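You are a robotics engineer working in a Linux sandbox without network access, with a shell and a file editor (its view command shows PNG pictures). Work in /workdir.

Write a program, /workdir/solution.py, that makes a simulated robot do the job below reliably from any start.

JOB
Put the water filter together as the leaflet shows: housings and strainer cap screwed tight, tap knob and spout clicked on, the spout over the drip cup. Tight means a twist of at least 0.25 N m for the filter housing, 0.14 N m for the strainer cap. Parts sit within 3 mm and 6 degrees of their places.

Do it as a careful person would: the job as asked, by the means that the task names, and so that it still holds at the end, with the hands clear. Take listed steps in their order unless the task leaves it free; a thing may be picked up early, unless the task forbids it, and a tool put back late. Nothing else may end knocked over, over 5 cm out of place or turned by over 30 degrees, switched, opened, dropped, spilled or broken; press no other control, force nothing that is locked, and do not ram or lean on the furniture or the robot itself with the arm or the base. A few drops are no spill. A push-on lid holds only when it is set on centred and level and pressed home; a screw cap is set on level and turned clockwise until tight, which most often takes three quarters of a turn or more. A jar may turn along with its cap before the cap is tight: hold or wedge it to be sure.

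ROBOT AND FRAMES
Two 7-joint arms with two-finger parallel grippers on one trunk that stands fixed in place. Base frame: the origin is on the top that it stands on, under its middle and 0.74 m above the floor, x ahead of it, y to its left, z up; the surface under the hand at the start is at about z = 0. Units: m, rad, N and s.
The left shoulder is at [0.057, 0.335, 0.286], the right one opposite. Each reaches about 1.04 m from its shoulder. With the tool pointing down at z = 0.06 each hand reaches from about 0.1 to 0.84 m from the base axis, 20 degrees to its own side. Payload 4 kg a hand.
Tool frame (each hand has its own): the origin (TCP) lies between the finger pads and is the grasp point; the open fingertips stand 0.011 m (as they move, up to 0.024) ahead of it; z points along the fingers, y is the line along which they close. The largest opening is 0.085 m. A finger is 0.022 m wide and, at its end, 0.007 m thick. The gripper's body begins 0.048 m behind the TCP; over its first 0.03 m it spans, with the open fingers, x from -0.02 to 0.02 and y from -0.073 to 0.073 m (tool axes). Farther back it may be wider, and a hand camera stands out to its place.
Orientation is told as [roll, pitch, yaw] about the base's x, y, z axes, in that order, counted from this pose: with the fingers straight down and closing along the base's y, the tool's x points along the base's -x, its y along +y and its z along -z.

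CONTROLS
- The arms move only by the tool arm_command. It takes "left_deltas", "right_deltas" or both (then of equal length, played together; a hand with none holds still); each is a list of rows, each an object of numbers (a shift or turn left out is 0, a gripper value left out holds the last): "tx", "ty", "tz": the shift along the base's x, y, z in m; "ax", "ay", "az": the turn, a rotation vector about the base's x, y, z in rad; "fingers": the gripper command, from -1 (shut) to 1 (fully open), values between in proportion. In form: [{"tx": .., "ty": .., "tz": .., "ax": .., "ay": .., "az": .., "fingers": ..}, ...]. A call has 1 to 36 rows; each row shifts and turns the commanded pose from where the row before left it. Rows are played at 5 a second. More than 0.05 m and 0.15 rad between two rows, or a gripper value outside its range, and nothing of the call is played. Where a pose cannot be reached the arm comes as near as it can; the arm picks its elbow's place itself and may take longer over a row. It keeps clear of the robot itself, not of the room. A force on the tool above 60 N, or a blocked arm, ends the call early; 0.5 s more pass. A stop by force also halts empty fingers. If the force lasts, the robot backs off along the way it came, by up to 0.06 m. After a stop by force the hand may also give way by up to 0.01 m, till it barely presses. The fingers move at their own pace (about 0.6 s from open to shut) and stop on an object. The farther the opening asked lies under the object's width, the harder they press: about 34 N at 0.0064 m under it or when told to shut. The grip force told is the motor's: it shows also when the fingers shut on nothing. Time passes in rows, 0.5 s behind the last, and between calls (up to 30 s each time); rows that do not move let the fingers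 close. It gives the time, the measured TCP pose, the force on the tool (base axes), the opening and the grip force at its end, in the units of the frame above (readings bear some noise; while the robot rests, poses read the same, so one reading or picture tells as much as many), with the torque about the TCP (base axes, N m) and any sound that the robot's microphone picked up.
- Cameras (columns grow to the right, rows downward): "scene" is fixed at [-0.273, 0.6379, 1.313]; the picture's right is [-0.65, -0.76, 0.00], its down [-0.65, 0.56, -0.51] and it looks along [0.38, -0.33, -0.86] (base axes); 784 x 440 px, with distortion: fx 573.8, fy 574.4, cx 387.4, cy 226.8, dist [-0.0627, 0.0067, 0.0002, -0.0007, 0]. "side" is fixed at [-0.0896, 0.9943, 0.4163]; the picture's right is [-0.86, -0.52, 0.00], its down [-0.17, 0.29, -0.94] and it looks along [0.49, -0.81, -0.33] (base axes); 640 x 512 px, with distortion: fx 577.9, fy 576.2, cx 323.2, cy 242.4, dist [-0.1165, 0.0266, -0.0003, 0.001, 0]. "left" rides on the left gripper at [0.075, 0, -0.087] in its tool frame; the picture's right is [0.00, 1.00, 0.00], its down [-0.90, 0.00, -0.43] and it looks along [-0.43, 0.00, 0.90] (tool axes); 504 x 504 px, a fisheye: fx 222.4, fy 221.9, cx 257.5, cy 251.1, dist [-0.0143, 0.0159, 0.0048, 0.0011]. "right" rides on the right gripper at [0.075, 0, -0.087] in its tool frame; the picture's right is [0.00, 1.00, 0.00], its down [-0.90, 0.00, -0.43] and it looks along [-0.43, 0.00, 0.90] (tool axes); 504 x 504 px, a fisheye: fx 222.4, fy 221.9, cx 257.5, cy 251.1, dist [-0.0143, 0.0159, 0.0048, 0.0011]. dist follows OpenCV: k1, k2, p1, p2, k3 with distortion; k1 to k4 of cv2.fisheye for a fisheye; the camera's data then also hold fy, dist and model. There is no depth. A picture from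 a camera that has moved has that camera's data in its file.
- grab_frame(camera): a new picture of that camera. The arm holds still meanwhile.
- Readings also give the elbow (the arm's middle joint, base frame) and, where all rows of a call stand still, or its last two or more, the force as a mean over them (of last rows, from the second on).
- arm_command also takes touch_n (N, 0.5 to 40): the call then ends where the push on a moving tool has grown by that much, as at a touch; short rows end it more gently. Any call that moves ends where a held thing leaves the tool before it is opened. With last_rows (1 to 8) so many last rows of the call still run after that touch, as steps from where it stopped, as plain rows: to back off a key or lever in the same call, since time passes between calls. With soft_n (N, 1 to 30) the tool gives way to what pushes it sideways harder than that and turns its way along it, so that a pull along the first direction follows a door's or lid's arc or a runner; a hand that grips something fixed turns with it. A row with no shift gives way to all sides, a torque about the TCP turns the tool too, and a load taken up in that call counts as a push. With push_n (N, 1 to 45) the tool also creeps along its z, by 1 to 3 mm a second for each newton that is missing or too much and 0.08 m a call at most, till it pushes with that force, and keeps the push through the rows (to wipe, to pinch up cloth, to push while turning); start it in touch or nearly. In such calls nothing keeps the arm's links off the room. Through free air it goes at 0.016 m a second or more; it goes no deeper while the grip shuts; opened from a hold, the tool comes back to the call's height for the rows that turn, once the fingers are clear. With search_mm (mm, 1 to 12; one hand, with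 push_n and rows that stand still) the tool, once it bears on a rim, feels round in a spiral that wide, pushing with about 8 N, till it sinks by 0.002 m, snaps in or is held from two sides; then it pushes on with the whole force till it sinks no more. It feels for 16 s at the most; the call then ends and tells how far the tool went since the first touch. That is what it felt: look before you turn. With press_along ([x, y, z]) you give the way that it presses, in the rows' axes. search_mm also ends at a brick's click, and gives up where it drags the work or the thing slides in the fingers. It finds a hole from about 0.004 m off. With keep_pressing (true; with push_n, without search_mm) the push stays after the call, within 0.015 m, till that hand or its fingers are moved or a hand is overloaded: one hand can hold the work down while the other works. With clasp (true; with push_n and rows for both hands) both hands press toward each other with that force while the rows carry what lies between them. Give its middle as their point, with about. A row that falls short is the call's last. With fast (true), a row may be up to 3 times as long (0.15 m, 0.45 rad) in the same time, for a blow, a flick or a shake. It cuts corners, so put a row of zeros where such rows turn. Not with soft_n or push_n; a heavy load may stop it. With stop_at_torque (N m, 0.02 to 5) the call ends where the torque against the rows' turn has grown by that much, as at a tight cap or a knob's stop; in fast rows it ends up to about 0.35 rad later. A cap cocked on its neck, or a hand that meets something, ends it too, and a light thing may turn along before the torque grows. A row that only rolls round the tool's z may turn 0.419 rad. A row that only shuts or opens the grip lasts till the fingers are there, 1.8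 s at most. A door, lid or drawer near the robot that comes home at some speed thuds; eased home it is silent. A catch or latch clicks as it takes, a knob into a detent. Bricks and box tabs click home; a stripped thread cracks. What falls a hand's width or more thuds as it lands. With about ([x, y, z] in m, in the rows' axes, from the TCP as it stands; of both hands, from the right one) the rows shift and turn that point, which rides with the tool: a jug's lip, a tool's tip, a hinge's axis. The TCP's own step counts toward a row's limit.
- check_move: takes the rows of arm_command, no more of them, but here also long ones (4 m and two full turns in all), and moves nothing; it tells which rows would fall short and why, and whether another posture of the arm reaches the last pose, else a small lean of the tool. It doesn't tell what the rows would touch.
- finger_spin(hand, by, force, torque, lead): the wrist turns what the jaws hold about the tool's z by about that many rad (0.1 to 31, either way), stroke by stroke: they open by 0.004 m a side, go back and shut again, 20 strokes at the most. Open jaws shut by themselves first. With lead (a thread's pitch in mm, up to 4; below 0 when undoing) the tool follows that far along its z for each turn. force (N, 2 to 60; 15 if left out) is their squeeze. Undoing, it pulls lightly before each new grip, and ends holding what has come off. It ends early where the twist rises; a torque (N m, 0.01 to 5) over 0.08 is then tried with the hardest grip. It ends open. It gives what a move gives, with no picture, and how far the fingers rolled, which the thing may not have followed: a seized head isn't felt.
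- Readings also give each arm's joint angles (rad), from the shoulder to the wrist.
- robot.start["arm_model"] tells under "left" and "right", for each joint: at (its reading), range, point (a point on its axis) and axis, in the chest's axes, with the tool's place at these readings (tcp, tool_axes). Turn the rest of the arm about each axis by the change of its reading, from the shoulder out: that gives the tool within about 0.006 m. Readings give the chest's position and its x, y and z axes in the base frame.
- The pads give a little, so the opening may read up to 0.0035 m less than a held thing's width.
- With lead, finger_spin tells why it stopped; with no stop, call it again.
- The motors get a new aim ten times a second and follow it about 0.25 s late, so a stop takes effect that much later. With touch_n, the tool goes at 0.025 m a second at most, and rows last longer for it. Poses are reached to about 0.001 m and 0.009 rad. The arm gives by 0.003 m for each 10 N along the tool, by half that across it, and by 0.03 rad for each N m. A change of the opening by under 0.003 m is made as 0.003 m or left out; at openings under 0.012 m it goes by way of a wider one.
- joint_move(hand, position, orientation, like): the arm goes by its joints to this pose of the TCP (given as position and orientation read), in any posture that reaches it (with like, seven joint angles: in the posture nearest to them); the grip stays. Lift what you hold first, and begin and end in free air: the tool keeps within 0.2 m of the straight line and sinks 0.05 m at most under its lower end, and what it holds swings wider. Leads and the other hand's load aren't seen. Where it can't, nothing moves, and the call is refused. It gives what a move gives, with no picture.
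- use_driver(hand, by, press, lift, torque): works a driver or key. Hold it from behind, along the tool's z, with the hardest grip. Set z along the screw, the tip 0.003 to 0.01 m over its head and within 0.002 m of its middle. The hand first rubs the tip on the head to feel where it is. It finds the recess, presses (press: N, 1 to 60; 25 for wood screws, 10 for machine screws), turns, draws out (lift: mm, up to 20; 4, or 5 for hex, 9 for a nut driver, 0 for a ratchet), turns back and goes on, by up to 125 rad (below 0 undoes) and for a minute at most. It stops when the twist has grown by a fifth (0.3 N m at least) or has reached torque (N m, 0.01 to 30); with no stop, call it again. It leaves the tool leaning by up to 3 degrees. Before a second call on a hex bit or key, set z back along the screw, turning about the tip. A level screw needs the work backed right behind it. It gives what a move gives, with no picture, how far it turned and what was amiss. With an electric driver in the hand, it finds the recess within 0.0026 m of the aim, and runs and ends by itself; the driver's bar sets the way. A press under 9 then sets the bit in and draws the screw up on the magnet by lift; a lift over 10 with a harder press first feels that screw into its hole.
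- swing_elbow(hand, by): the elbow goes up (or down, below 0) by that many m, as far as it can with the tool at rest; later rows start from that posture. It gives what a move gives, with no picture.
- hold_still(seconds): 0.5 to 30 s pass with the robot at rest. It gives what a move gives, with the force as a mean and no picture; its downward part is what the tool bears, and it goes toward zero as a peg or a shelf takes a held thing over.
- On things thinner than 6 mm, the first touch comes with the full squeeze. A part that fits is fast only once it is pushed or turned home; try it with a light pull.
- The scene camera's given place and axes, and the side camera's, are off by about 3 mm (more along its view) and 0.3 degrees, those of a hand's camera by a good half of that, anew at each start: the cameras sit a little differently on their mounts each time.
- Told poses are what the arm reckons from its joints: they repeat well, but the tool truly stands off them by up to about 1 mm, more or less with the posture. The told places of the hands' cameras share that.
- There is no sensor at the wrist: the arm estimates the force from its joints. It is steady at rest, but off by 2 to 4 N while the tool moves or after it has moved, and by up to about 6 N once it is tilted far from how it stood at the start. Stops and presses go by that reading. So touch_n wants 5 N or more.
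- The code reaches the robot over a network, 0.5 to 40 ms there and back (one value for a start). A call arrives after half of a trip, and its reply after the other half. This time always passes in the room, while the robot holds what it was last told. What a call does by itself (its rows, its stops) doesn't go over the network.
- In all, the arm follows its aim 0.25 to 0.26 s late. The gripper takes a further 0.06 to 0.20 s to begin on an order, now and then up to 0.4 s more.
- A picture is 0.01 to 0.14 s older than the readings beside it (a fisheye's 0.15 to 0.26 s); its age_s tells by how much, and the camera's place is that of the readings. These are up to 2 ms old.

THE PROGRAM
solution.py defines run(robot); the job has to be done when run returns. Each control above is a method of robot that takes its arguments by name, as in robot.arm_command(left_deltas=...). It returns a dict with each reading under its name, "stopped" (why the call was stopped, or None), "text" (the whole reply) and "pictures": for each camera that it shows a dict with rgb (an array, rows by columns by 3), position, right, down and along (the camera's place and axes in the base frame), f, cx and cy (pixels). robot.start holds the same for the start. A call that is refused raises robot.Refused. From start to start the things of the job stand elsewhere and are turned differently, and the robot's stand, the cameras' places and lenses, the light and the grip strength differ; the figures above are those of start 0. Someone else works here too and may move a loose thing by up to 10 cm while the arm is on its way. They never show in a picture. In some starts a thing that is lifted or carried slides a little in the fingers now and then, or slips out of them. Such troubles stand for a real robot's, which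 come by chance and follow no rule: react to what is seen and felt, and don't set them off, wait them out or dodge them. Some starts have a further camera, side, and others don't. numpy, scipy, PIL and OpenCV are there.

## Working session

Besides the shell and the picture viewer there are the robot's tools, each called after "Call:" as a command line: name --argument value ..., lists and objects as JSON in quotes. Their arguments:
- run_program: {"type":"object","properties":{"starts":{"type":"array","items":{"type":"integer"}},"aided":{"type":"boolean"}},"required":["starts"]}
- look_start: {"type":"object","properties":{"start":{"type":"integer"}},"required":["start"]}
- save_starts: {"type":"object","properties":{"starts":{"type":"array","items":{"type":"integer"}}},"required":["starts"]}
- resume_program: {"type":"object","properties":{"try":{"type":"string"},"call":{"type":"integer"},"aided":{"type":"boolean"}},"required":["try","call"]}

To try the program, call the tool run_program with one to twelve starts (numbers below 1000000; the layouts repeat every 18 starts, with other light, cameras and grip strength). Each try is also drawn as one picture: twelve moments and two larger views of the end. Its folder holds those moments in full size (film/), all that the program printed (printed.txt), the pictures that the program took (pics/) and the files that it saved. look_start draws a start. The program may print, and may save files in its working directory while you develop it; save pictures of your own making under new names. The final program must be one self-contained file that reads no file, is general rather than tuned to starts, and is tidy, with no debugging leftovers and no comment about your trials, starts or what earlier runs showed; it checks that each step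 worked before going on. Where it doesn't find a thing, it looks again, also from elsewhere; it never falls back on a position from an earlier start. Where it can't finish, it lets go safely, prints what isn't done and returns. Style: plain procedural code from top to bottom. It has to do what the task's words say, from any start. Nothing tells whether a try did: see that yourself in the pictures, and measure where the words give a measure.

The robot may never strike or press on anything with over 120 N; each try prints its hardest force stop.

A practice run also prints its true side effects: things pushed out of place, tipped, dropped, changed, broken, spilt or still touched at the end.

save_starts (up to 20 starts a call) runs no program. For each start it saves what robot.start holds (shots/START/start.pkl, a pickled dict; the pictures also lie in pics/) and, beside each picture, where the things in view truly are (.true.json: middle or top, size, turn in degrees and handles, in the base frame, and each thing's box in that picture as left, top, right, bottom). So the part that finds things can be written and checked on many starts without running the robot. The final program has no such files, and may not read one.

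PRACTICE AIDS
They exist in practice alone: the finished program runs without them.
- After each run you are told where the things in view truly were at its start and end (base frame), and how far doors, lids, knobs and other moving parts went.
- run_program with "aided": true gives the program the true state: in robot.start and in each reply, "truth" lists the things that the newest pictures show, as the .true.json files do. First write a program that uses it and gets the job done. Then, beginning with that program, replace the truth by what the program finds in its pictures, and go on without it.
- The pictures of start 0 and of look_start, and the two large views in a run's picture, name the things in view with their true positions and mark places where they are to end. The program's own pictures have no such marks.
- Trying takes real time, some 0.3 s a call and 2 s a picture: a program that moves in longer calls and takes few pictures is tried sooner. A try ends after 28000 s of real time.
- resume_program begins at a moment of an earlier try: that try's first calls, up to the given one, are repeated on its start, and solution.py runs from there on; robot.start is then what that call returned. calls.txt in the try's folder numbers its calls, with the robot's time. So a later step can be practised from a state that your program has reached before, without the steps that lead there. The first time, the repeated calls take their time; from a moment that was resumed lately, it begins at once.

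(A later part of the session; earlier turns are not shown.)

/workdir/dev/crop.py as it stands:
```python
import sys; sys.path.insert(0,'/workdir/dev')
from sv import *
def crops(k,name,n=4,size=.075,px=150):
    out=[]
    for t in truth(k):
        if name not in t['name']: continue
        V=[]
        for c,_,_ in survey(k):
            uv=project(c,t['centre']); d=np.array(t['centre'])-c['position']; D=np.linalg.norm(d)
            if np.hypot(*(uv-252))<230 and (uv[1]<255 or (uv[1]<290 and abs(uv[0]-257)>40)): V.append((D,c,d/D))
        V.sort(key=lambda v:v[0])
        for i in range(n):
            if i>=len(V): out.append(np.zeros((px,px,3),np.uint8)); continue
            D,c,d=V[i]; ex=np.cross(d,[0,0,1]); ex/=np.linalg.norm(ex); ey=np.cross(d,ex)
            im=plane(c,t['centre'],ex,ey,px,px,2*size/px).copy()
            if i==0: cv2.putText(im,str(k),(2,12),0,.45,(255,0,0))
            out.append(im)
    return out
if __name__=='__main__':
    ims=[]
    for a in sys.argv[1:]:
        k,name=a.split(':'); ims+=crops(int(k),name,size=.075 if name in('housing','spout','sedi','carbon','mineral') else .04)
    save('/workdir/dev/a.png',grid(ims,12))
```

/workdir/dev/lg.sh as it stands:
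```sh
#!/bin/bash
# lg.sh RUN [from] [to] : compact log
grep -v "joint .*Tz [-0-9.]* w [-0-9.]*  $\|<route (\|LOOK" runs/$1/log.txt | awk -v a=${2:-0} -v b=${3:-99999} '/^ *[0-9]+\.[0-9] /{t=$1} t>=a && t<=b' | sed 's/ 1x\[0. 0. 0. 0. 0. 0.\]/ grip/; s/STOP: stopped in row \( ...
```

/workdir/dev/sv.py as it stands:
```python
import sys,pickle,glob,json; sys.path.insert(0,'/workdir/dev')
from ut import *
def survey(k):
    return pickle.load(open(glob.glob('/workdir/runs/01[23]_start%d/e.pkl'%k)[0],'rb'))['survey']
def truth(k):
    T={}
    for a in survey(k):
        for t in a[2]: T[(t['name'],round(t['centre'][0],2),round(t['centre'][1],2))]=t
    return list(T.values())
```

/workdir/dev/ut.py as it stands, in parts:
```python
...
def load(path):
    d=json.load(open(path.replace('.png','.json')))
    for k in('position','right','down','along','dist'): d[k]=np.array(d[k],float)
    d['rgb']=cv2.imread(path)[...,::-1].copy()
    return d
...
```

```bash
cd /workdir; W=170 dev/lg.sh 019_start12 868 1300 | grep -v "^ *[a-z]*@\| grip -> " | head -150
```

```text
 868.2 <follow_base True base@[ 343. -140. 30.] err [ 1.2 -0.4 0.7] tilt 0.1/0 yaw -89.9/-90.0 m0.89 
 868.2 <sits True hous@[377. -20. 103.] err [ 0.9 -0.2 0.5] tilt 0.1/0 m0.54 
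 868.2 <fit_part hous [cpu 21.0]
 868.2 >screw hous
 874.9 <follow_base True base@[ 345. -139. 30.] err [3.1 0.7 0.9] tilt 0.1/0 yaw -89.7/-90.0 m0.70 
 875.7 #523 l 1x[ 2. 1.2 0. -0.2 -0.1 0. ] -> [378.9 -19.4 199. ] F [-0.5 1.7 -0.3] Tz -0.02 w 65.2 
 878.0 #524 l 9x[ -0.5 0.4 -40.4 0.1 0.4 -0.1] {'touch_n': 7} -> [377.4 -18.2 158.6] F [-1.1 0.3 -0.2] Tz -0.06 w 65.2 
 878.7 #525 l 1x[ 1. -0.8 0. 0.3 -0.1 0. ] -> [379.4 -19.7 159.3] F [-0.7 1. 0.3] Tz -0.11 w 65.2 
 884.5 #527 l 20x[ 0. 0. -1.3 0. 0. -160. ] {'stop_at_torque': 0.45} -> [375. -21.8 157.9] F [-8. -1.7 1.7] Tz 0.00 w 52.9 
 890.5 #529 l 20x[ 3.4 2.8 -0.6 -0.2 0.6 160.5] -> [382.9 -17.9 157.9] F [-1.4 0.7 0. ] Tz 0.01 w 65.2 
 896.3 #531 l 20x[ 0. 0. -1.3 0. 0. -160. ] {'stop_at_torque': 0.45} -> [376.5 -22.2 155.5] F [-10.3 -7.1 0.6] Tz 0.09 w 53.6 
 902.1 #533 l 20x[ 1.9 3.1 0.5 0.7 0.2 160.4] -> [384.9 -13.3 155.6] F [-0.4 0.3 0.5] Tz -0.14 w 64.8 
 908.4 #535 l 20x[ 0. 0. -1.3 0. 0. -160. ] {'stop_at_torque': 0.45} -> [376.9 -20.2 154.7] F [-9.5 -9. 4.1] Tz -0.04 w 53.6 
 914.2 #537 l 20x[ 1.7 1.3 0. -0.1 0. 159.8] -> [386.4 -11.8 153.4] F [-0.6 -0.4 0.5] Tz -0.05 w 65.2 
 921.2 #539 l 20x[ 0. 0. -1.3 0. 0. -160. ] {'stop_at_torque': 0.45} -> [381. -15.3 152.2] F [-8.8 -4.3 2.9] Tz 0.06 w 54.0 
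 927.4 #541 l 20x[ -2.5 -3.6 1.2 -0. -0.3 159.7] -> [384.7 -15.8 153. ] F [ 0.1 -0.1 0. ] Tz -0.02 w 65.2 
 933.0 #543 l 20x[ 0. 0. -1.3 0. 0. -160. ] {'stop_at_torque': 0.45} -> [387.5 -7.6 152. ] F [ 0.7 13.7 5.7] Tz -0.06 w 53.6 
 939.0 #545 l 20x[ -9.1 -11.6 -0.1 -1. -0.8 159.4] -> [374.6 -24.9 151.7] F [-2.5 7.1 2.8] Tz 0.00 w 65.9 
 944.6 #547 l 20x[ 0. 0. -1.3 0. 0. -160. ] {'stop_at_torque': 0.45} -> [375. -27.1 148.7] F [-0.8 1.1 0.5] Tz 0.00 w 50.0 
 950.0 #549 l 20x[ 3.4 8.1 1.9 0.3 0.5 160.6] -> [379.1 -19.3 151.4] F [-0.9 0.9 -0.8] Tz -0.05 w 64.8 
 956.2 #551 l 20x[ 0. 0. -1.3 0. 0. -160. ] {'stop_at_torque': 0.45} -> [378.7 -19.6 149.3] F [ 0.2 1.8 -0.3] Tz -0.02 w 50.0 
 961.6 #553 l 20x[ -0.3 0.6 0.4 0.2 -0.1 159.9] -> [379.2 -19.5 149.2] F [0.7 1.7 0. ] Tz -0.12 w 64.8 
 967.8 #555 l 20x[ 0. 0. -1.3 0. 0. -160. ] {'stop_at_torque': 0.45} -> [379.2 -19.5 147.4] F [-1.4 -0.1 0.9] Tz -0.12 w 50.0 
 973.4 #557 l 20x[ -0.9 0.5 2.3 0. -0.2 160.1] -> [378.7 -20. 149.3] F [-0.7 0.2 0.7] Tz -0.04 w 64.8 
 976.7 #560 l 4x[-0.1 0. 20. 0. 0. 0. ] {'touch_n': 12} -> [378.7 -19.6 169.4] F [0.2 1.2 0.1] Tz -0.08 w 64.8 
 977.4 #561 l 1x[ 0.1 -0. 29.8 0. 0. 0. ] -> [378.9 -19.4 199.4] F [0.2 0.5 0.9] Tz -0.07 w 64.8 
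 978.1 #562 l 1x[-0.1 -0.2 -0.2 0.1 0.1 0. ] -> [378.7 -19.3 198.9] F [0.2 0.5 0.8] Tz -0.07 w 64.8 
 978.1 <screw False 
 978.1 >screw hous
 980.7 <follow_base False base@[ 345. -139. 30.] err [-31.9 -28.3 0.9] tilt 0.1/0 yaw -89.7/-102.0 m0.08 
 980.7 >find_base_again left
1004.9 <find_base_again True 
1010.2 <follow_base True base@[ 380. -110. 29.] err [2.8 0.5 0.1] tilt 0.0/0 yaw -101.8/-102.0 m0.67 
1010.9 #583 l 1x[-1. -0. -0.2 -0. 0.2 -0. ] -> [437.7 0.2 190.4] F [-0.6 1.2 0.9] Tz 0.02 w 64.8 
1013.2 #584 l 9x[ -0.1 -0.1 -41.3 0.2 -0. -0. ] {'touch_n': 7} -> [437.8 0.3 148.2] F [-0.6 1.5 0.1] Tz -0.06 w 64.8 
1013.9 #585 l 1x[-0.2 -0.2 0.9 -0.5 -0.2 -0.1] -> [437.7 0.5 149.2] F [-1.2 0.4 0.3] Tz -0.05 w 64.8 
1019.5 #587 l 20x[ 0. 0. -1.3 0. 0. -160. ] {'stop_at_torque': 0.45} -> [435.9 -1.4 147.9] F [-3.3 -2.1 0.8] Tz 0.07 w 53.6 
1025.4 #589 l 20x[ 1.7 1.5 1.3 -0.2 -0.2 160.1] -> [439.3 2.2 148.8] F [-1.3 0.3 0.7] Tz -0.13 w 65.5 
1031.6 #591 l 20x[ 0. 0. -1.3 0. 0. -160. ] {'stop_at_torque': 0.45} -> [434.1 -4.1 147.9] F [-9.1 -7.3 1.5] Tz -0.08 w 54.0 
1037.4 #593 l 20x[ 3.5 4.2 1.2 0.7 0.7 160.5] -> [443.3 5.6 149. ] F [-0.8 1.1 0.3] Tz -0.09 w 65.2 
1045.8 #595 l 20x[ 0. 0. -1.3 0. 0. -160. ] {'stop_at_torque': 0.45} -> [436.4 1.2 148. ] F [-9.2 -5.9 2.2] Tz 0.03 w 53.6 
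1052.1 #597 l 20x[ 1.4 -1.2 1.2 0.2 -0.9 159.7] -> [445.1 4.6 149.3] F [-0.3 1.5 0.3] Tz 0.07 w 65.5 
1056.9 #599 l 20x[ 0. 0. -1.3 0. 0. -160. ] {'stop_at_torque': 0.45} -> [442.5 5.1 149.6] F [-2.2 -0.3 0.7] Tz -0.68 w 52.9 STOP17 torque
1059.3 #601 l 4x[ 0. -0.2 20. 0. 0. 0. ] {'touch_n': 12} -> [442.3 6.4 169.7] F [-0.1 -0.4 -0.1] Tz 0.00 w 65.2 
1060.0 #602 l 1x[ 0.4 -0.1 29.8 -0. -0. 0.1] -> [443. 5.6 199.3] F [-0.2 0. -0.6] Tz 0.02 w 65.2 
1060.7 #603 l 1x[-0.3 0.7 0.2 0.1 0. -0. ] -> [442.3 7.4 199.6] F [-0.4 -0.1 -0.2] Tz 0.02 w 65.2 
1060.7 <screw False 
1060.7 >screw hous
1068.4 <follow_base True base@[ 385. -100. 29.] err [3. 0.8 0.1] tilt 0.0/0 yaw -101.9/-102.0 m0.81 
1069.5 #608 l 3x[ 5.2 10. -0.3 -0. 0. 0. ] -> [442.7 9.7 190.2] F [-0.9 0.6 0.4] Tz 0.12 w 65.2 
1071.8 #609 l 9x[ 0.4 0.5 -40.9 -0. 0. 0. ] {'touch_n': 7} -> [442.4 11.2 149.2] F [-1.1 0.6 -0.2] Tz 0.10 w 65.2 
1072.5 #610 l 1x[ 0.7 -1. 0.1 -0.1 -0.1 0. ] -> [443.8 9.8 149.4] F [-1.6 0.3 -0.1] Tz 0.07 w 65.2 
1074.5 #612 l 20x[ 0. 0. -1.3 0. 0. -160. ] {'stop_at_torque': 0.45} -> [443.5 10.5 149.1] F [-0.5 0.7 2. ] Tz -0.09 w 53.3 STOP2 torque
1076.1 #614 l 1x[-0.4 -0.3 0.2 -0.1 0.1 1.4] -> [443.5 10.5 149. ] F [-0.7 -0.1 0.4] Tz -0.07 w 64.8 
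1077.8 #616 l 20x[ 0. 0. -1.3 0. 0. -160. ] {'stop_at_torque': 0.45} -> [443.1 10.1 149.5] F [-1.7 1.3 2.1] Tz -0.32 w 53.3 STOP2 torque
1080.0 #618 l 4x[-0. -0. 20. 0. 0. 0.] {'touch_n': 12} -> [443.8 11. 170.1] F [0.1 0.7 0.4] Tz -0.08 w 64.8 
1080.7 #619 l 1x[ 0. -0.2 29.4 0. 0. 0. ] -> [444. 10.6 199.8] F [-0.9 0.9 0.7] Tz -0.01 w 64.8 
1081.4 #620 l 1x[-0.2 0.2 -0.3 0.1 0.1 0. ] -> [444. 10.6 198.9] F [-0.9 1. 0.8] Tz -0.01 w 64.8 
1082.4 <follow_base True base@[ 385. -100. 29.] err [2.9 0.5 0.1] tilt 0.0/0 yaw -101.9/-102.0 m0.76 
1082.4 <sits True hous@[443. 10. 94.] err [1.9 0.9 0.1] tilt 0.0/0 m0.66 
1082.4 <screw True 
1082.4 >fit_part housing <[-40. 34. 103.] 0deg>
1082.4 <plan_move (2.536,left,<[137.7 -30.2 45. ] 10deg>,0.054,<[240. -5. 27.] 90deg>) [cpu 4.5]
1082.4 <plan_move (1.543,left,<[ 213.3 -253.5 39.1] 53deg>,0.054,None) 
1082.4 >pick hous left <[ 213.3 -253.5 39.1] 53deg> 0.054
1098.5 <follow_parts None hous@[ 208. -305. 30.] err [1.4 0.5 2.6] tilt 90.0/90 m0.72 
1102.8 #629 l 19x[ 0.3 -0.2 -94.9 0.3 -0.1 0.7] {'touch_n': 7} -> [ 213.6 -213.7 69.5] F [-0.2 0. -0.7] Tz 0.14 w 64.8 
1103.8 <follow_parts None hous@[ 208. -306. 28.] err [1.4 0.4 1.3] tilt 90.0/90 m0.71 
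1104.7 #632 l 1x[-0.4 -0.6 -1.9 -0.1 0.3 -0.3] -> [ 212.9 -214.3 67.6] F [-0.4 0.4 -0.9] Tz 0.11 w 64.8 
1107.2 #633 l 10x[ 0.6 -39.6 -30.1 -0.1 0.3 -0.4] {'touch_n': 7} -> [ 213.4 -254.2 37.5] F [-0.1 -0.7 0.8] Tz 0.12 w 64.8 
1110.0 #635 l 6x[ 0. -0.1 25. 0. 0. 0. ] {'touch_n': 12} -> [ 214.2 -253.5 63. ] F [ 1.1 -0.4 -0.8] Tz -0.14 w 53.6 
1111.9 #636 l 7x[ -0.8 -0.7 123.3 -0.1 0. 0.1] -> [ 213.5 -254.9 186.1] F [ 0.3 0. -1.2] Tz 0.11 w 53.6 
1111.9 <pick True 
1111.9 >put hous left <[426.4 -68.3 103.1] 0deg> <[-40. 34. 103.] 0deg>
1123.1 <follow_load None hous@[427. -69. 202.] err [ 1.2 1. -0. ] tilt 0.5/1 m0.72 
1123.1 <follow_base True base@[ 384. -100. 29.] err [ 2.2 0.8 -0.2] tilt 0.1/0 yaw -101.9/-102.0 m0.79 
1123.8 #641 l 1x[-1.1 1.2 0.7 -0.4 0.4 -0.1] -> [428. -58.4 255. ] F [-0.7 0. -0.7] Tz 0.17 w 53.6 
1127.3 #642 l 15x[ 0.6 0.3 -71. 0.3 -0.2 -0. ] {'touch_n': 7} -> [428.1 -58.5 184.3] F [ 1.1 0.5 -1.5] Tz -0.10 w 53.6 
1128.3 <follow_load None hous@[425. -68. 132.] err [ 1.3 0.8 -0.4] tilt 0.5/0 m0.64 
1128.3 <follow_base True base@[ 384. -100. 29.] err [ 1.8 0.7 -0. ] tilt 0.0/0 yaw -101.9/-102.0 m0.83 
1129.1 #645 l 1x[ 0.3 0.4 -0.7 -0.4 0.3 -0. ] -> [429.1 -57.9 184.1] F [ 0.3 -0.1 -1.9] Tz -0.03 w 53.6 
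1129.1 >set_down hous left <[428.5 -58.1 155.8] 38deg> True
1130.8 #646 l 6x[ -0.6 -0.2 -22.3 0. -0.1 -0. ] {'touch_n': 7} -> [428.6 -57.7 161.4] F [-0.4 -0.3 -1.5] Tz 0.14 w 53.6 
1132.6 #647 l 5x[-0.1 -0.4 -9.6 0. -0.1 -0. ] {'touch_n': 6} -> [428.6 -58.5 155.9] F [-0.2 -1.3 -0.2] Tz 0.10 w 53.6 STOP5 touch
1132.6 <set_down True 
1134.8 #649 l 4x[ 4.5 11.5 15.7 0. 0. 0. ] {'touch_n': 12} -> [432. -46.3 171.6] F [-1.1 -0.1 -0.5] Tz 0.16 w 65.2 
1135.7 #650 l 2x[ 7.1 17.5 23.6 0. 0. 0. ] -> [439.6 -28.7 195.1] F [-0.9 0.3 -0.9] Tz 0.04 w 65.2 
1136.4 #651 l 1x[-0.5 -0.1 0.1 -0.1 0.1 0.1] -> [439.2 -28.8 195. ] F [-0.7 0.2 -0.6] Tz 0.02 w 65.2 
1136.4 <put True 
1137.4 <follow_base True base@[ 384. -100. 29.] err [2.2 1. 0.1] tilt 0.1/0 yaw -102.0/-102.0 m0.84 
1137.4 <sits True hous@[426. -68. 103.] err [1.8 1. 0.2] tilt 0.1/0 m0.76 
1137.4 <fit_part hous [cpu 5.8]
1137.4 >screw hous
1144.1 <follow_base True base@[ 384. -100. 29.] err [2.2 0.6 0.1] tilt 0.0/0 yaw -101.9/-102.0 m0.74 
1144.9 #659 l 1x[-0. -0.3 0.5 0. -0.2 0. ] -> [425.2 -68.8 200.4] F [-0.2 0.3 -0.2] Tz 0.01 w 65.2 
1147.2 #660 l 9x[ 0.5 0.5 -42.1 0.1 0.3 -0.1] {'touch_n': 7} -> [426.3 -67.8 157.2] F [-1.1 -0.2 -2. ] Tz 0.07 w 65.2 
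1147.9 #661 l 1x[-0.6 -0.5 1.1 -0.1 0.2 -0.1] -> [425.8 -68.1 158.6] F [-1.4 -0.3 -0.9] Tz -0.05 w 65.2 
1153.4 #663 l 20x[ 0. 0. -1.3 0. 0. -160. ] {'stop_at_torque': 0.45} -> [425. -70. 157.5] F [-5.3 -1.2 1.5] Tz 0.17 w 54.0 
1159.8 #665 l 20x[ 0.8 1.7 -0.4 -0.4 0.1 160.5] -> [425.7 -65.7 156.1] F [-1.7 0.4 0. ] Tz -0.10 w 65.2 
1165.7 #667 l 20x[ 0. 0. -1.3 0. 0. -160. ] {'stop_at_torque': 0.45} -> [425.1 -71.4 155.4] F [-1.6 -8. 0. ] Tz 0.12 w 53.6 
1171.5 #669 l 20x[ 0.6 3.1 0.4 0.2 0.5 160. ] -> [426.3 -61.9 154.4] F [-0.8 0.7 0.1] Tz -0.03 w 64.8 
1177.5 #671 l 20x[ 0. 0. -1.3 0. 0. -160. ] {'stop_at_torque': 0.45} -> [422.9 -70. 153. ] F [ -0.7 -12. -0.7] Tz 0.10 w 52.9 
1183.3 #673 l 20x[ 2.8 1.8 1.3 0. 0.7 159.9] -> [427.7 -60.2 154.8] F [-1. 0.4 1.3] Tz 0.02 w 65.2 
1188.9 #675 l 20x[ 0. 0. -1.3 0. 0. -160. ] {'stop_at_torque': 0.45} -> [422.5 -66.3 154.1] F [-8.7 -6.6 2.4] Tz 0.09 w 54.0 
1194.8 #677 l 20x[ 3.3 -1.8 -1.1 -0. -0.6 160.1] -> [429.1 -61.6 150.6] F [-6. 3.2 1.3] Tz -0.03 w 65.9 
1200.6 #679 l 20x[ 0. 0. -1.3 0. 0. -160. ] {'stop_at_torque': 0.45} -> [423.8 -65.6 151.5] F [-13.7 -0.4 6.2] Tz -0.13 w 53.6 
1207.0 #681 l 20x[ 3.2 -2.9 0.4 0.1 -1. 159.3] -> [429.1 -65.2 148. ] F [-11.6 2.7 2.4] Tz -0.08 w 66.2 
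1213.0 #683 l 20x[ 0. 0. -1.3 0. 0. -160. ] {'stop_at_torque': 0.45} -> [433.8 -63.3 150.2] F [-6.3 5.8 8.4] Tz 0.03 w 53.3 
1219.1 #685 l 20x[ -8.1 -5.1 0.1 1.7 0.7 159.7] -> [428.4 -70.1 147.3] F [-1.2 -0.7 -0.6] Tz -0.09 w 65.2 
1226.7 #687 l 20x[ 0. 0. -1.3 0. 0. -160. ] {'stop_at_torque': 0.45} -> [429.4 -63.1 144.8] F [-2.6 14.6 5.2] Tz 0.04 w 54.0 
1232.5 #689 l 20x[ -3.9 -5.2 4.7 -1.2 -1.4 160.2] -> [424.2 -75.9 149. ] F [ 0.5 -0.5 -0.1] Tz -0.04 w 65.2 
1239.8 #691 l 20x[ 0. 0. -1.3 0. 0. -160. ] {'stop_at_torque': 0.45} -> [431.7 -66.2 145.7] F [ 5.7 12.7 2.1] Tz 0.11 w 52.9 
1245.7 #693 l 20x[ -6. -2.3 3.7 -1.3 -0. 159.4] -> [424.1 -79.2 151.4] F [ 9.6 -4.3 -3. ] Tz -0.12 w 66.2 
1251.1 #695 l 20x[ 0. 0. -1.3 0. 0. -160. ] {'stop_at_torque': 0.45} -> [427.5 -66.1 151.7] F [ 6.4 17.9 7.2] Tz -0.03 w 54.0 
1256.9 #697 l 20x[ -1.8 -2.2 -2.4 -1. -0. 159.4] -> [419.6 -81.4 147.1] F [ 4.2 -2.8 -0.9] Tz -0.15 w 65.9 
1264.5 #699 l 20x[ 0. 0. -1.3 0. 0. -160. ] {'stop_at_torque': 0.45} -> [424.4 -68.1 148.3] F [-0.5 0. 1.9] Tz 0.23 w 53.6 STOP19 torque
1269.7 #701 l 18x[ 1.3 -0.3 1.1 0.3 0.3 144.3] -> [426.8 -67.1 150.1] F [-0.9 0.3 -1. ] Tz -0.05 w 64.4 
1274.7 #703 l 20x[ 0. 0. -1.3 0. 0. -160. ] {'stop_at_torque': 0.45} -> [428.1 -75.3 151.2] F [-2. 0.3 0.2] Tz 0.02 w 53.3 STOP16 torque
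1277.1 #705 l 5x[-0.4 0.2 20. 0. 0. 0. ] {'touch_n': 12} -> [427.8 -74.9 171.2] F [-1.3 0.2 -1.1] Tz -0.07 w 65.2 
1277.8 #706 l 1x[-0.7 0.2 30. 0.2 0. 0. ] -> [426.8 -74.6 201.4] F [-1.1 -0.3 -0.5] Tz -0.04 w 65.2 
1278.5 #707 l 1x[ 0.3 -0.1 -0.2 0.2 0. 0. ] -> [427. -75. 200.8] F [-0.9 -0.2 -0.5] Tz -0.05 w 65.2 
1278.5 <screw False 
1278.5 >screw hous
1281.9 <follow_base True base@[ 381. -103. 29.] err [2.4 0.3 0.5] tilt 0.0/0 yaw -100.3/-101.0 m0.76 
1282.7 #712 l 1x[-3.7 -1.2 -0. 0. -0.3 0.2] -> [422.6 -69.4 190.1] F [-1.2 0. -0.3] Tz 0.05 w 65.2 
1285.0 #713 l 9x[ -0.6 -0. -40.8 -0. 0.4 -0.4] {'touch_n': 7} -> [421.1 -69.3 149.6] F [-1.8 0.2 0.2] Tz -0.02 w 65.2 
1285.7 #714 l 1x[ 0.9 -0.1 -0.3 -0. 0.3 0.2] -> [421.3 -69.6 149.7] F [-1. 0.7 0.1] Tz -0.03 w 65.2 
1289.3 #716 l 20x[ 0. 0. -1.3 0. 0. -160. ] {'stop_at_torque': 0.45} -> [421.1 -69.9 149.5] F [-1.1 1.1 1.4] Tz -0.40 w 53.6 STOP7 torque
1292.0 #718 l 6x[ 1.1 1.3 -0.1 0.2 -0.2 46.5] -> [422. -69.3 149.1] F [-1. 0.1 -0.1] Tz 0.08 w 64.4 
1293.9 #720 l 20x[ 0. 0. -1.3 0. 0. -160. ] {'stop_at_torque': 0.45} -> [422. -70.1 149.7] F [-0.1 -0.4 -0.9] Tz -0.50 w 53.6 STOP3 torque
1296.1 #722 l 4x[-0. 0.1 20. 0. 0. 0. ] {'touch_n': 12} -> [422. -70.2 170.3] F [-1.1 -0.1 -0.8] Tz -0.05 w 64.8 
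1296.8 #723 l 1x[-0.1 0.4 29.4 0. 0. 0. ] -> [421.8 -70. 199.4] F [-1.2 0.5 -0.8] Tz -0.01 w 64.8 
1297.5 #724 l 1x[ 0.1 0.2 0.3 0. 0.1 -0. ] -> [421.9 -70. 199.3] F [-1.2 0.4 -0.6] Tz -0.02 w 64.8 
1298.5 <follow_base True base@[ 382. -102. 29.] err [2.9 0.6 0.4] tilt 0.1/0 yaw -100.3/-101.0 m0.77 
1298.5 <sits True hous@[422. -69. 94.] err [2.4 1. 0.4] tilt 0.1/0 m0.66 
1298.5 <screw True 
1298.5 >fit_part housing <[ 40. 34. 103.] 0deg>
1298.5 <plan_move (2.675,left,<[137.7 -30.2 45. ] 10deg>,0.054,<[220. -85. 27.] 90deg>) [cpu 5.4]
1298.5 >pick hous left <[137.7 -30.2 45. ] 10deg> 0.054
```

```bash
cd /workdir; grep -l finger_spin dev/*.py; grep -h "finger_spin" runs/*/calls.txt | cut -c1-220 | head -20; for d in $(grep -l finger_spin runs/*/calls.txt); do echo $d; grep -i "spin\|rolled\|twist" $(dirname $d)/printed.txt | cut -c1-420 | head -6; done; W=170 dev/lg.sh 019_start12 878 910 | head -24
```

```text
dev/e13.py
dev/e8.py
dev/e9.py
148 267.7 s finger_spin
148 269.0 s finger_spin
155 291.8 s finger_spin
158 324.5 s finger_spin
161 356.8 s finger_spin
200 425.2 s finger_spin
202 435.2 s finger_spin
204 444.9 s finger_spin
206 454.5 s finger_spin
208 464.2 s finger_spin
210 474.1 s finger_spin
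212 484.1 s finger_spin
214 493.8 s finger_spin
216 503.5 s finger_spin
218 513.2 s finger_spin
31 162.9 s finger_spin
runs/010_start12/calls.txt
spin p [0.377, -0.0197, 0.1494] o [0.009, 0.002, 1.173] F [-1.8, 0.3, 0.3] Tz -0.11 w 0.0673 0.0 {'fingers rolled': 7.994, 'strokes': 4} 
fingers rolled: 7.994
runs/011_start12/calls.txt
spin p [0.3752, -0.0201, 0.1485] o [-0.003, 0.0, -1.161] F [-1.0, 1.0, -0.1] Tz -0.04 w 0.0508 0.0 {'fingers rolled': 4.992, 'strokes': 2} 
spin p [0.3761, -0.0206, 0.1477] o [0.002, -0.004, 0.138] F [-0.8, 0.1, -0.6] Tz 0.04 w 0.0508 0.0 {'fingers rolled': 4.992, 'strokes': 3} 
spin p [0.3776, -0.0198, 0.1476] o [-0.005, -0.007, 1.443] F [-1.2, 0.8, 0.7] Tz -0.03 w 0.0508 0.0 {'fingers rolled': 4.992, 'strokes': 3} 
spin p [0.2922, -0.0205, 0.0837] o [0.0, 0.0, -0.801] F [1.9, -0.5, -0.6] Tz 0.09 w 0.0526 0.1 {'fingers rolled': 1.396, 'strokes': 2} 
spin p [0.291, -0.0191, 0.0835] o [-0.002, 0.002, -0.794] F [1.7, -0.8, -2.1] Tz -0.09 w 0.0536 0.1 {'fingers rolled': 1.396, 'strokes': 2} 
spin p [0.2917, -0.0197, 0.0828] o [0.003, -0.002, -0.803] F [1.0, -2.3, -0.9] Tz -0.04 w 0.0536 0.2 {'fingers rolled': 1.396, 'strokes': 2} 
runs/017_start12/calls.txt
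spin 162.9 [0.3754, -0.0205, 0.1599] [-0.003, 0.0, 2.794] [0.82, 0.53, -0.03, 1.64, 0.02, 0.97, -0.51] the jaws are shut, and hold nothing
 878.0 #524 l 9x[ -0.5 0.4 -40.4 0.1 0.4 -0.1] {'touch_n': 7} -> [377.4 -18.2 158.6] F [-1.1 0.3 -0.2] Tz -0.06 w 65.2 
 878.7 #525 l 1x[ 1. -0.8 0. 0.3 -0.1 0. ] -> [379.4 -19.7 159.3] F [-0.7 1. 0.3] Tz -0.11 w 65.2 
 879.6 #526 l grip -> [378.6 -18.9 159.2] F [-2. 2.2 1.7] Tz -0.10 w 52.9 
 884.5 #527 l 20x[ 0. 0. -1.3 0. 0. -160. ] {'stop_at_torque': 0.45} -> [375. -21.8 157.9] F [-8. -1.7 1.7] Tz 0.00 w 52.9 
 886.0 #528 l grip -> [375. -21.8 157.9] F [-1.4 0. -0.6] Tz -0.01 w 65.2 
 890.5 #529 l 20x[ 3.4 2.8 -0.6 -0.2 0.6 160.5] -> [382.9 -17.9 157.9] F [-1.4 0.7 0. ] Tz 0.01 w 65.2 
 891.8 #530 l grip -> [382.3 -16.8 157. ] F [-2.6 2.1 1.2] Tz -0.03 w 53.6 
 896.3 #531 l 20x[ 0. 0. -1.3 0. 0. -160. ] {'stop_at_torque': 0.45} -> [376.5 -22.2 155.5] F [-10.3 -7.1 0.6] Tz 0.09 w 53.6 
 897.6 #532 l grip -> [376.5 -22.1 155.5] F [-0.5 -0.8 0.9] Tz 0.04 w 64.8 
 902.1 #533 l 20x[ 1.9 3.1 0.5 0.7 0.2 160.4] -> [384.9 -13.3 155.6] F [-0.4 0.3 0.5] Tz -0.14 w 64.8 
 903.1 #534 l grip -> [385.5 -14.4 156. ] F [ 0.8 -1.2 2.1] Tz -0.12 w 54.0 
 908.4 #535 l 20x[ 0. 0. -1.3 0. 0. -160. ] {'stop_at_torque': 0.45} -> [376.9 -20.2 154.7] F [-9.5 -9. 4.1] Tz -0.04 w 53.6 
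 909.7 #536 l grip -> [376.7 -20.3 154.6] F [-0.2 -0.2 0. ] Tz -0.08 w 65.2 
```

```bash
cd /workdir; grep -n "LOOK" runs/019_start8/log.txt | sed -n 1,12p | tr '\n' ';'; python dev/crop.py 8:housing 8:spout
```

```text
9:  24.0  #7 LOOK 0 l;12:  27.6  #10 LOOK 1 l;15:  35.5  #13 LOOK 2 l;18:  38.9  #16 LOOK 3 l;21:  43.9  #19 LOOK 4 l;24:  47.8  #22 LOOK 5 l;29:  58.9  #26 LOOK 6 r;32:  62.6  #29 LOOK 7 r;35:  70.5  #32 LOOK 8 r;38:  73.8  #35 LOOK 9 r;41:  78.9  #38 LOOK 10 r;44:  82.7  #41 LOOK 11 r;
```

View /workdir/dev/a.png

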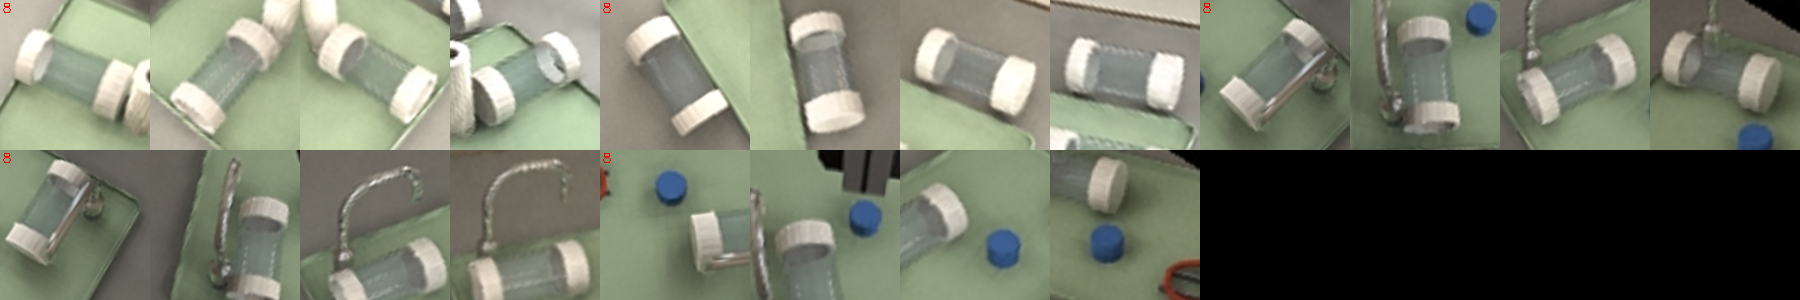

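View /workdir/runs/019_start2/film.png

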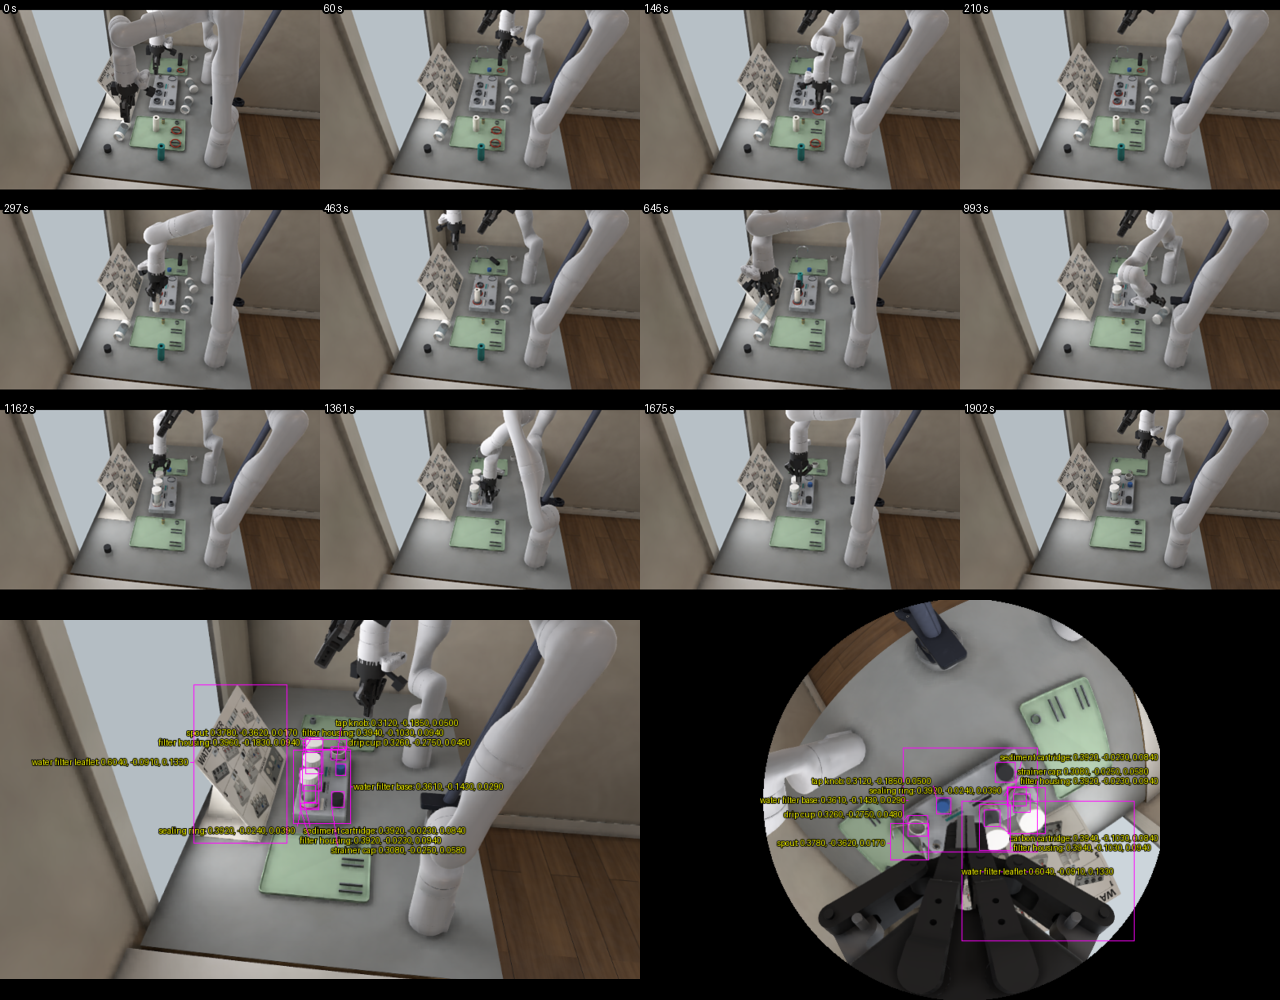

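```bash
cd /workdir; cat > dev/drops.py <<'EOF'
# drops.py RUN... : what was held when a loss was noticed, and the true state in the next survey
import sys,re,pickle,glob,numpy as np
for run in sys.argv[1:]:
    L=open('/workdir/runs/%s/log.txt'%run).read().split('\n')
    for i,l in enumerate(L):
        if '>put_aside' in l:
            kind=l.split()[2]
            j=max(k for k in range(i) if '>pick' in L[k])
            stop=[x for x in L[j:i] if 'left the tool' in x]
            seen={}
            for x in L[i:i+70]:
                m=re.search(r'LOOK (\d+)',x)
                if m:
                    for t in pickle.load(open('/workdir/runs/%s/looks/%03d.pkl'%(run,int(m.group(1))),'rb'))[4]:
                        if kind in t['name'] and (kind!='stra' or 'cap' not in t['name']): seen[tuple(t['centre'])]=(t['tilt'],t['yaw'])
                if '<put_aside' in x: break
            print(run,l.split()[0],kind,'picked at',re.search(r'<\[[^>]*>',L[j]).group(0),'| lost',[(s.split()[0],re.search(r'-> \[[^\]]*\]',s).group(0)) for s in stop],'| now',seen)
EOF
python dev/drops.py 019_start2 019_start12 019_start5 019_start15; grep -c "left the tool" runs/019_*/log.txt; python - <<'EOF'
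import pickle
t=pickle.load(open('/workdir/runs/019_start2/looks/140.pkl','rb'))[4]
for x in t: print(x)
EOF
```

```text
019_start2 334.5 carb picked at <[ 261.6 -504.1   98. ] 10deg> | lost [('334.5', '-> [ 264.1 -504.6  243.4]')] | now {(0.302, -0.533, 0.021): (90, 45.0)}
019_start2 444.2 carb picked at <[ 345.6 -573.6   35.1] 44deg> | lost [('441.5', '-> [ 347.8 -574.7   55.4]')] | now {(0.301, -0.526, 0.021): (90, 38.0)}
019_start2 1532.5 cup picked at <[ 160.1 -605.4   32. ] 10deg> | lost [('1532.5', '-> [ 202.3 -582.7  182. ]')] | now {(0.192, -0.587, 0.019): (21, 28.0)}
019_start2 1632.9 cup picked at <[ 189.1 -593.2   32. ] 10deg> | lost [('1632.9', '-> [ 303.8 -474.2  183.1]')] | now {(0.296, -0.477, 0.016): (0, 57.0)}
019_start2 1778.6 spou picked at <[ 435.1 -528.5  116. ] 2deg> | lost [('1778.6', '-> [ 439.1 -367.8  262.6]')] | now {(0.378, -0.362, 0.017): (97, 91.0), (0.342, -0.471, 0.011): (0, -90.0)}
019_start12 138.7 ring picked at <[256.5 234.4  35.5] 8deg> | lost [('138.7', '-> [252.  231.6 173.5]')] | now {(0.249, 0.264, 0.015): (0, -86.0), (0.25, 0.172, 0.015): (0, -90.0), (0.214, -0.469, 0.015): (0, -80.0)}
019_start12 305.7 ring picked at <[ 219.4 -498.5   34.8] 16deg> | lost [('302.9', '-> [ 213.3 -499.9   48.8]')] | now {(0.249, 0.264, 0.015): (0, -86.0), (0.375, -0.02, 0.039): (0, -174.0), (0.214, -0.467, 0.015): (0, -84.0)}
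019_start12 694.0 hous picked at <[ 182.7 -241.3   37. ] 44deg> | lost [] | now {(0.562, 0.169, 0.027): (90, 74.0), (0.166, -0.057, 0.027): (90, 143.0), (0.172, -0.299, 0.174): (90, 166.0), (0.172, -0.297, 0.056): (90, 150.0)}
019_start12 733.0 hous picked at <[ 182.7 -241.3   37. ] 44deg> | lost [('733.0', '-> [ 179.4 -239.7  126. ]')] | now {(0.562, 0.169, 0.027): (90, 74.0), (0.166, -0.057, 0.027): (90, 143.0), (0.207, -0.306, 0.027): (90, -7.0)}
019_start12 1544.0 stra picked at <[ 88.5 103.6  47.2] 0deg> | lost [('1544.0', '-> [276.7  65.7 196.2]')] | now {(0.274, 0.073, 0.016): (0, 101.0)}
019_start15 828.5 hous picked at <[389.5 235.9  40.8] 44deg> | lost [] | now {(0.397, -0.005, 0.203): (9, 153.0), (0.266, -0.036, 0.094): (0, -19.0), (0.31, -0.103, 0.094): (0, -46.0), (0.397, -0.005, 0.081): (7, 153.0)}
runs/019_start0/log.txt:0
runs/019_start12/log.txt:4
runs/019_start15/log.txt:0
runs/019_start2/log.txt:5
runs/019_start5/log.txt:0
runs/019_start8/log.txt:0
{'name': 'water filter base', 'centre': [0.361, -0.143, 0.029], 'size': [0.335, 0.155, 0.058], 'yaw': -89.0, 'tilt': 0, 'foot_top_z': [0.0, 0.058]}
{'name': 'sealing ring', 'centre': [0.394, -0.103, 0.038], 'size': [0.055, 0.055, 0.005], 'yaw': -86.0, 'tilt': 0, 'foot_top_z': [0.036, 0.041]}
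{'name': 'sediment cartridge', 'centre': [0.392, -0.023, 0.084], 'size': [0.034, 0.034, 0.095], 'yaw': 157.0, 'tilt': 0, 'foot_top_z': [0.036, 0.131]}
{'name': 'sealing ring', 'centre': [0.392, -0.024, 0.039], 'size': [0.055, 0.055, 0.005], 'yaw': -65.0, 'tilt': 0, 'foot_top_z': [0.036, 0.041]}
{'name': 'carbon cartridge', 'centre': [0.394, -0.103, 0.084], 'size': [0.034, 0.034, 0.095], 'yaw': -81.0, 'tilt': 180, 'foot_top_z': [0.036, 0.131]}
{'name': 'sealing ring', 'centre': [0.397, -0.182, 0.039], 'size': [0.055, 0.055, 0.005], 'yaw': -126.0, 'tilt': 0, 'foot_top_z': [0.036, 0.041]}
{'name': 'mineral cartridge', 'centre': [0.396, -0.183, 0.084], 'size': [0.034, 0.034, 0.095], 'yaw': -25.0, 'tilt': 0, 'foot_top_z': [0.036, 0.131]}
{'name': 'mesh strainer', 'centre': [0.308, -0.025, 0.052], 'size': [0.017, 0.017, 0.032], 'yaw': 5.0, 'tilt': 0, 'foot_top_z': [0.036, 0.068]}
{'name': 'drip cup', 'centre': [0.296, -0.477, 0.016], 'size': [0.048, 0.048, 0.024], 'yaw': 57.0, 'tilt': 0, 'foot_top_z': [0.004, 0.028]}
{'name': 'filter housing', 'centre': [0.396, -0.183, 0.094], 'size': [0.054, 0.054, 0.106], 'yaw': -71.0, 'tilt': 0, 'foot_top_z': [0.041, 0.147]}
{'name': 'filter housing', 'centre': [0.392, -0.023, 0.094], 'size': [0.054, 0.054, 0.106], 'yaw': -173.0, 'tilt': 0, 'foot_top_z': [0.041, 0.147]}
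{'name': 'filter housing', 'centre': [0.394, -0.103, 0.094], 'size': [0.054, 0.054, 0.106], 'yaw': -99.0, 'tilt': 0, 'foot_top_z': [0.041, 0.147]}
{'name': 'strainer cap', 'centre': [0.308, -0.025, 0.058], 'size': [0.036, 0.036, 0.03], 'yaw': 95.0, 'tilt': 0, 'foot_top_z': [0.043, 0.073]}
{'name': 'spout', 'centre': [0.403, -0.53, 0.071], 'size': [0.022, 0.097, 0.136], 'yaw': -90.0, 'tilt': 2, 'foot_top_z': [0.001, 0.141]}
{'name': 'tap knob', 'centre': [0.312, -0.185, 0.05], 'size': [0.032, 0.032, 0.022], 'yaw': 52.0, 'tilt': 0, 'foot_top_z': [0.039, 0.061]}
{'name': 'water filter leaflet', 'centre': [0.604, -0.091, 0.133], 'size': [0.42, 0.193, 0.265], 'yaw': -91.0, 'tilt': 0, 'foot_top_z': [0.0, 0.265]}
```

```bash
cd /workdir; grep -n "LOOK\|follow_parts None carb\|sits True carb\|follow_load None carb" runs/019_start2/log.txt | grep -B1 carb | cut -c1-110; cat dev/leaf.py | head -30; ls dev/*.png
```

```text
272: 325.2   #181 LOOK 37 r
273: 325.2   <follow_parts None carb@[ 262. -503.   52.] err [ 1.2 -1.1 -0.4] tilt 0.0/0 m0.87 
--
353: 418.1   #231 LOOK 50 r
354: 418.1   <follow_parts None carb@[ 303. -535.   21.] err [ 1.3 -1.7 -0.1] tilt 89.8/90 m0.87 
356: 423.6   #234 LOOK 51 r
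357: 423.6   <follow_parts None carb@[ 304. -535.   22.] err [ 1.6 -2.   0.8] tilt 89.5/90 m0.82 
365: 430.4   #239 LOOK 52 r
366: 430.4   <follow_parts None carb@[ 304. -535.   22.] err [ 2.4 -2.3  1. ] tilt 89.3/90 m0.87 
368: 436.0   #242 LOOK 53 r
369: 436.0   <follow_parts None carb@[ 305. -536.   22.] err [ 3.3 -3.3  1.2] tilt 89.2/90 m0.80 
--
451: 528.2   #295 LOOK 66 l
452: 528.2   <follow_parts None carb@[ 301. -525.   21.] err [-0.1  0.7 -0.4] tilt 89.6/90 m0.75 
454: 533.6   #298 LOOK 67 l
455: 533.6   <follow_parts None carb@[ 301. -526.   21.] err [-0.3  0.5  0. ] tilt 89.4/90 m0.70 
468: 553.6   #309 LOOK 68 l
469: 553.6   <follow_load None carb@[377. -99. 198.] err [-0.  -0.3 -0.2] tilt 0.7/178 m0.84 
473: 559.7   #313 LOOK 69 l
474: 559.7   <follow_load None carb@[375. -99. 111.] err [-0.9 -0.1  0. ] tilt 0.9/179 m0.62 
486: 568.7   #322 LOOK 70 l
488: 568.7  <sits True carb@[376. -99.  84.] err [-0.4 -0.3  0.1] tilt 0.0/180 m0.59 
import sys; sys.path.insert(0,'dev')
from ut import *
fs=sorted(glob.glob('runs/002_start0/pics/*right.png'))[2:14]
C=[load(f) for f in fs]
sift=cv2.SIFT_create(); K=[sift.detectAndCompute(cv2.cvtColor(c['rgb'],7),None) for c in C]
P=[]
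for a,b in [(1,2),(5,6),(9,10),(0,1),(4,5)]:
    for m,n in cv2.BFMatcher().knnMatch(K[a][1],K[b][1],k=2):
        if m.distance<.6*n.distance:
            p,e=tri([C[a]['position'],C[b]['position']],[rays(C[a],K[a][0][m.queryIdx].pt)[0],rays(C[b],K[b][0][m.trainIdx].pt)[0]]) if np.hypot(*np.subtract(K[a][0][m.queryIdx].pt,K[b][0][m.trainIdx].pt))>10 else (0,1)
            if e<.001 and .45<p[0]<.75 and .01<p[2]<.27: P.append(p)
P=np.array(P)
for _ in range(4):
    m=P.mean(0); n=np.linalg.svd(P-m)[2][2]; r=(P-m)@n; P=P[abs(r)<2.5*r.std()]
print(len(P),m,n,r.std())
n*=np.sign(n[2]); ex=np.cross([0,0,1],n); ex/=np.linalg.norm(ex); ey=-np.cross(n,ex)
o=m+ey*((.133-m[2])/ey[2]); o=o+ex*((.064-o[1])/ex[1]); print(o,ex,ey)
W,H,res=1500,1120,.00029
acc=np.zeros((H,W,3)); ws=np.zeros((H,W))
a=(np.arange(W)-(W-1)/2)*res; b=(np.arange(H)-(H-1)/2)*res
Q=o+a[None,:,None]*ex+b[:,None,None]*ey
for c in C:
    uv=project(c,Q); d=np.linalg.norm(Q-c['position'],axis=-1)
    ok=((uv[...,1]<275)|((abs(uv[...,0]-257)<65)&(uv[...,1]<365)))&(np.hypot(uv[...,0]-257,uv[...,1]-251)<235)
    w=ok*(.1/d)**30+1e-30
    acc+=plane(c,o,ex,ey,W,H,res)*w[...,None]; ws+=w
im=np.clip(acc/ws[...,None]*1.3,0,255).astype(np.uint8); save('dev/leaf.png',im)
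dev/a.png
dev/b.png
dev/leaf.png
dev/scene0.png
dev/scene1.png
dev/scene2.png
```

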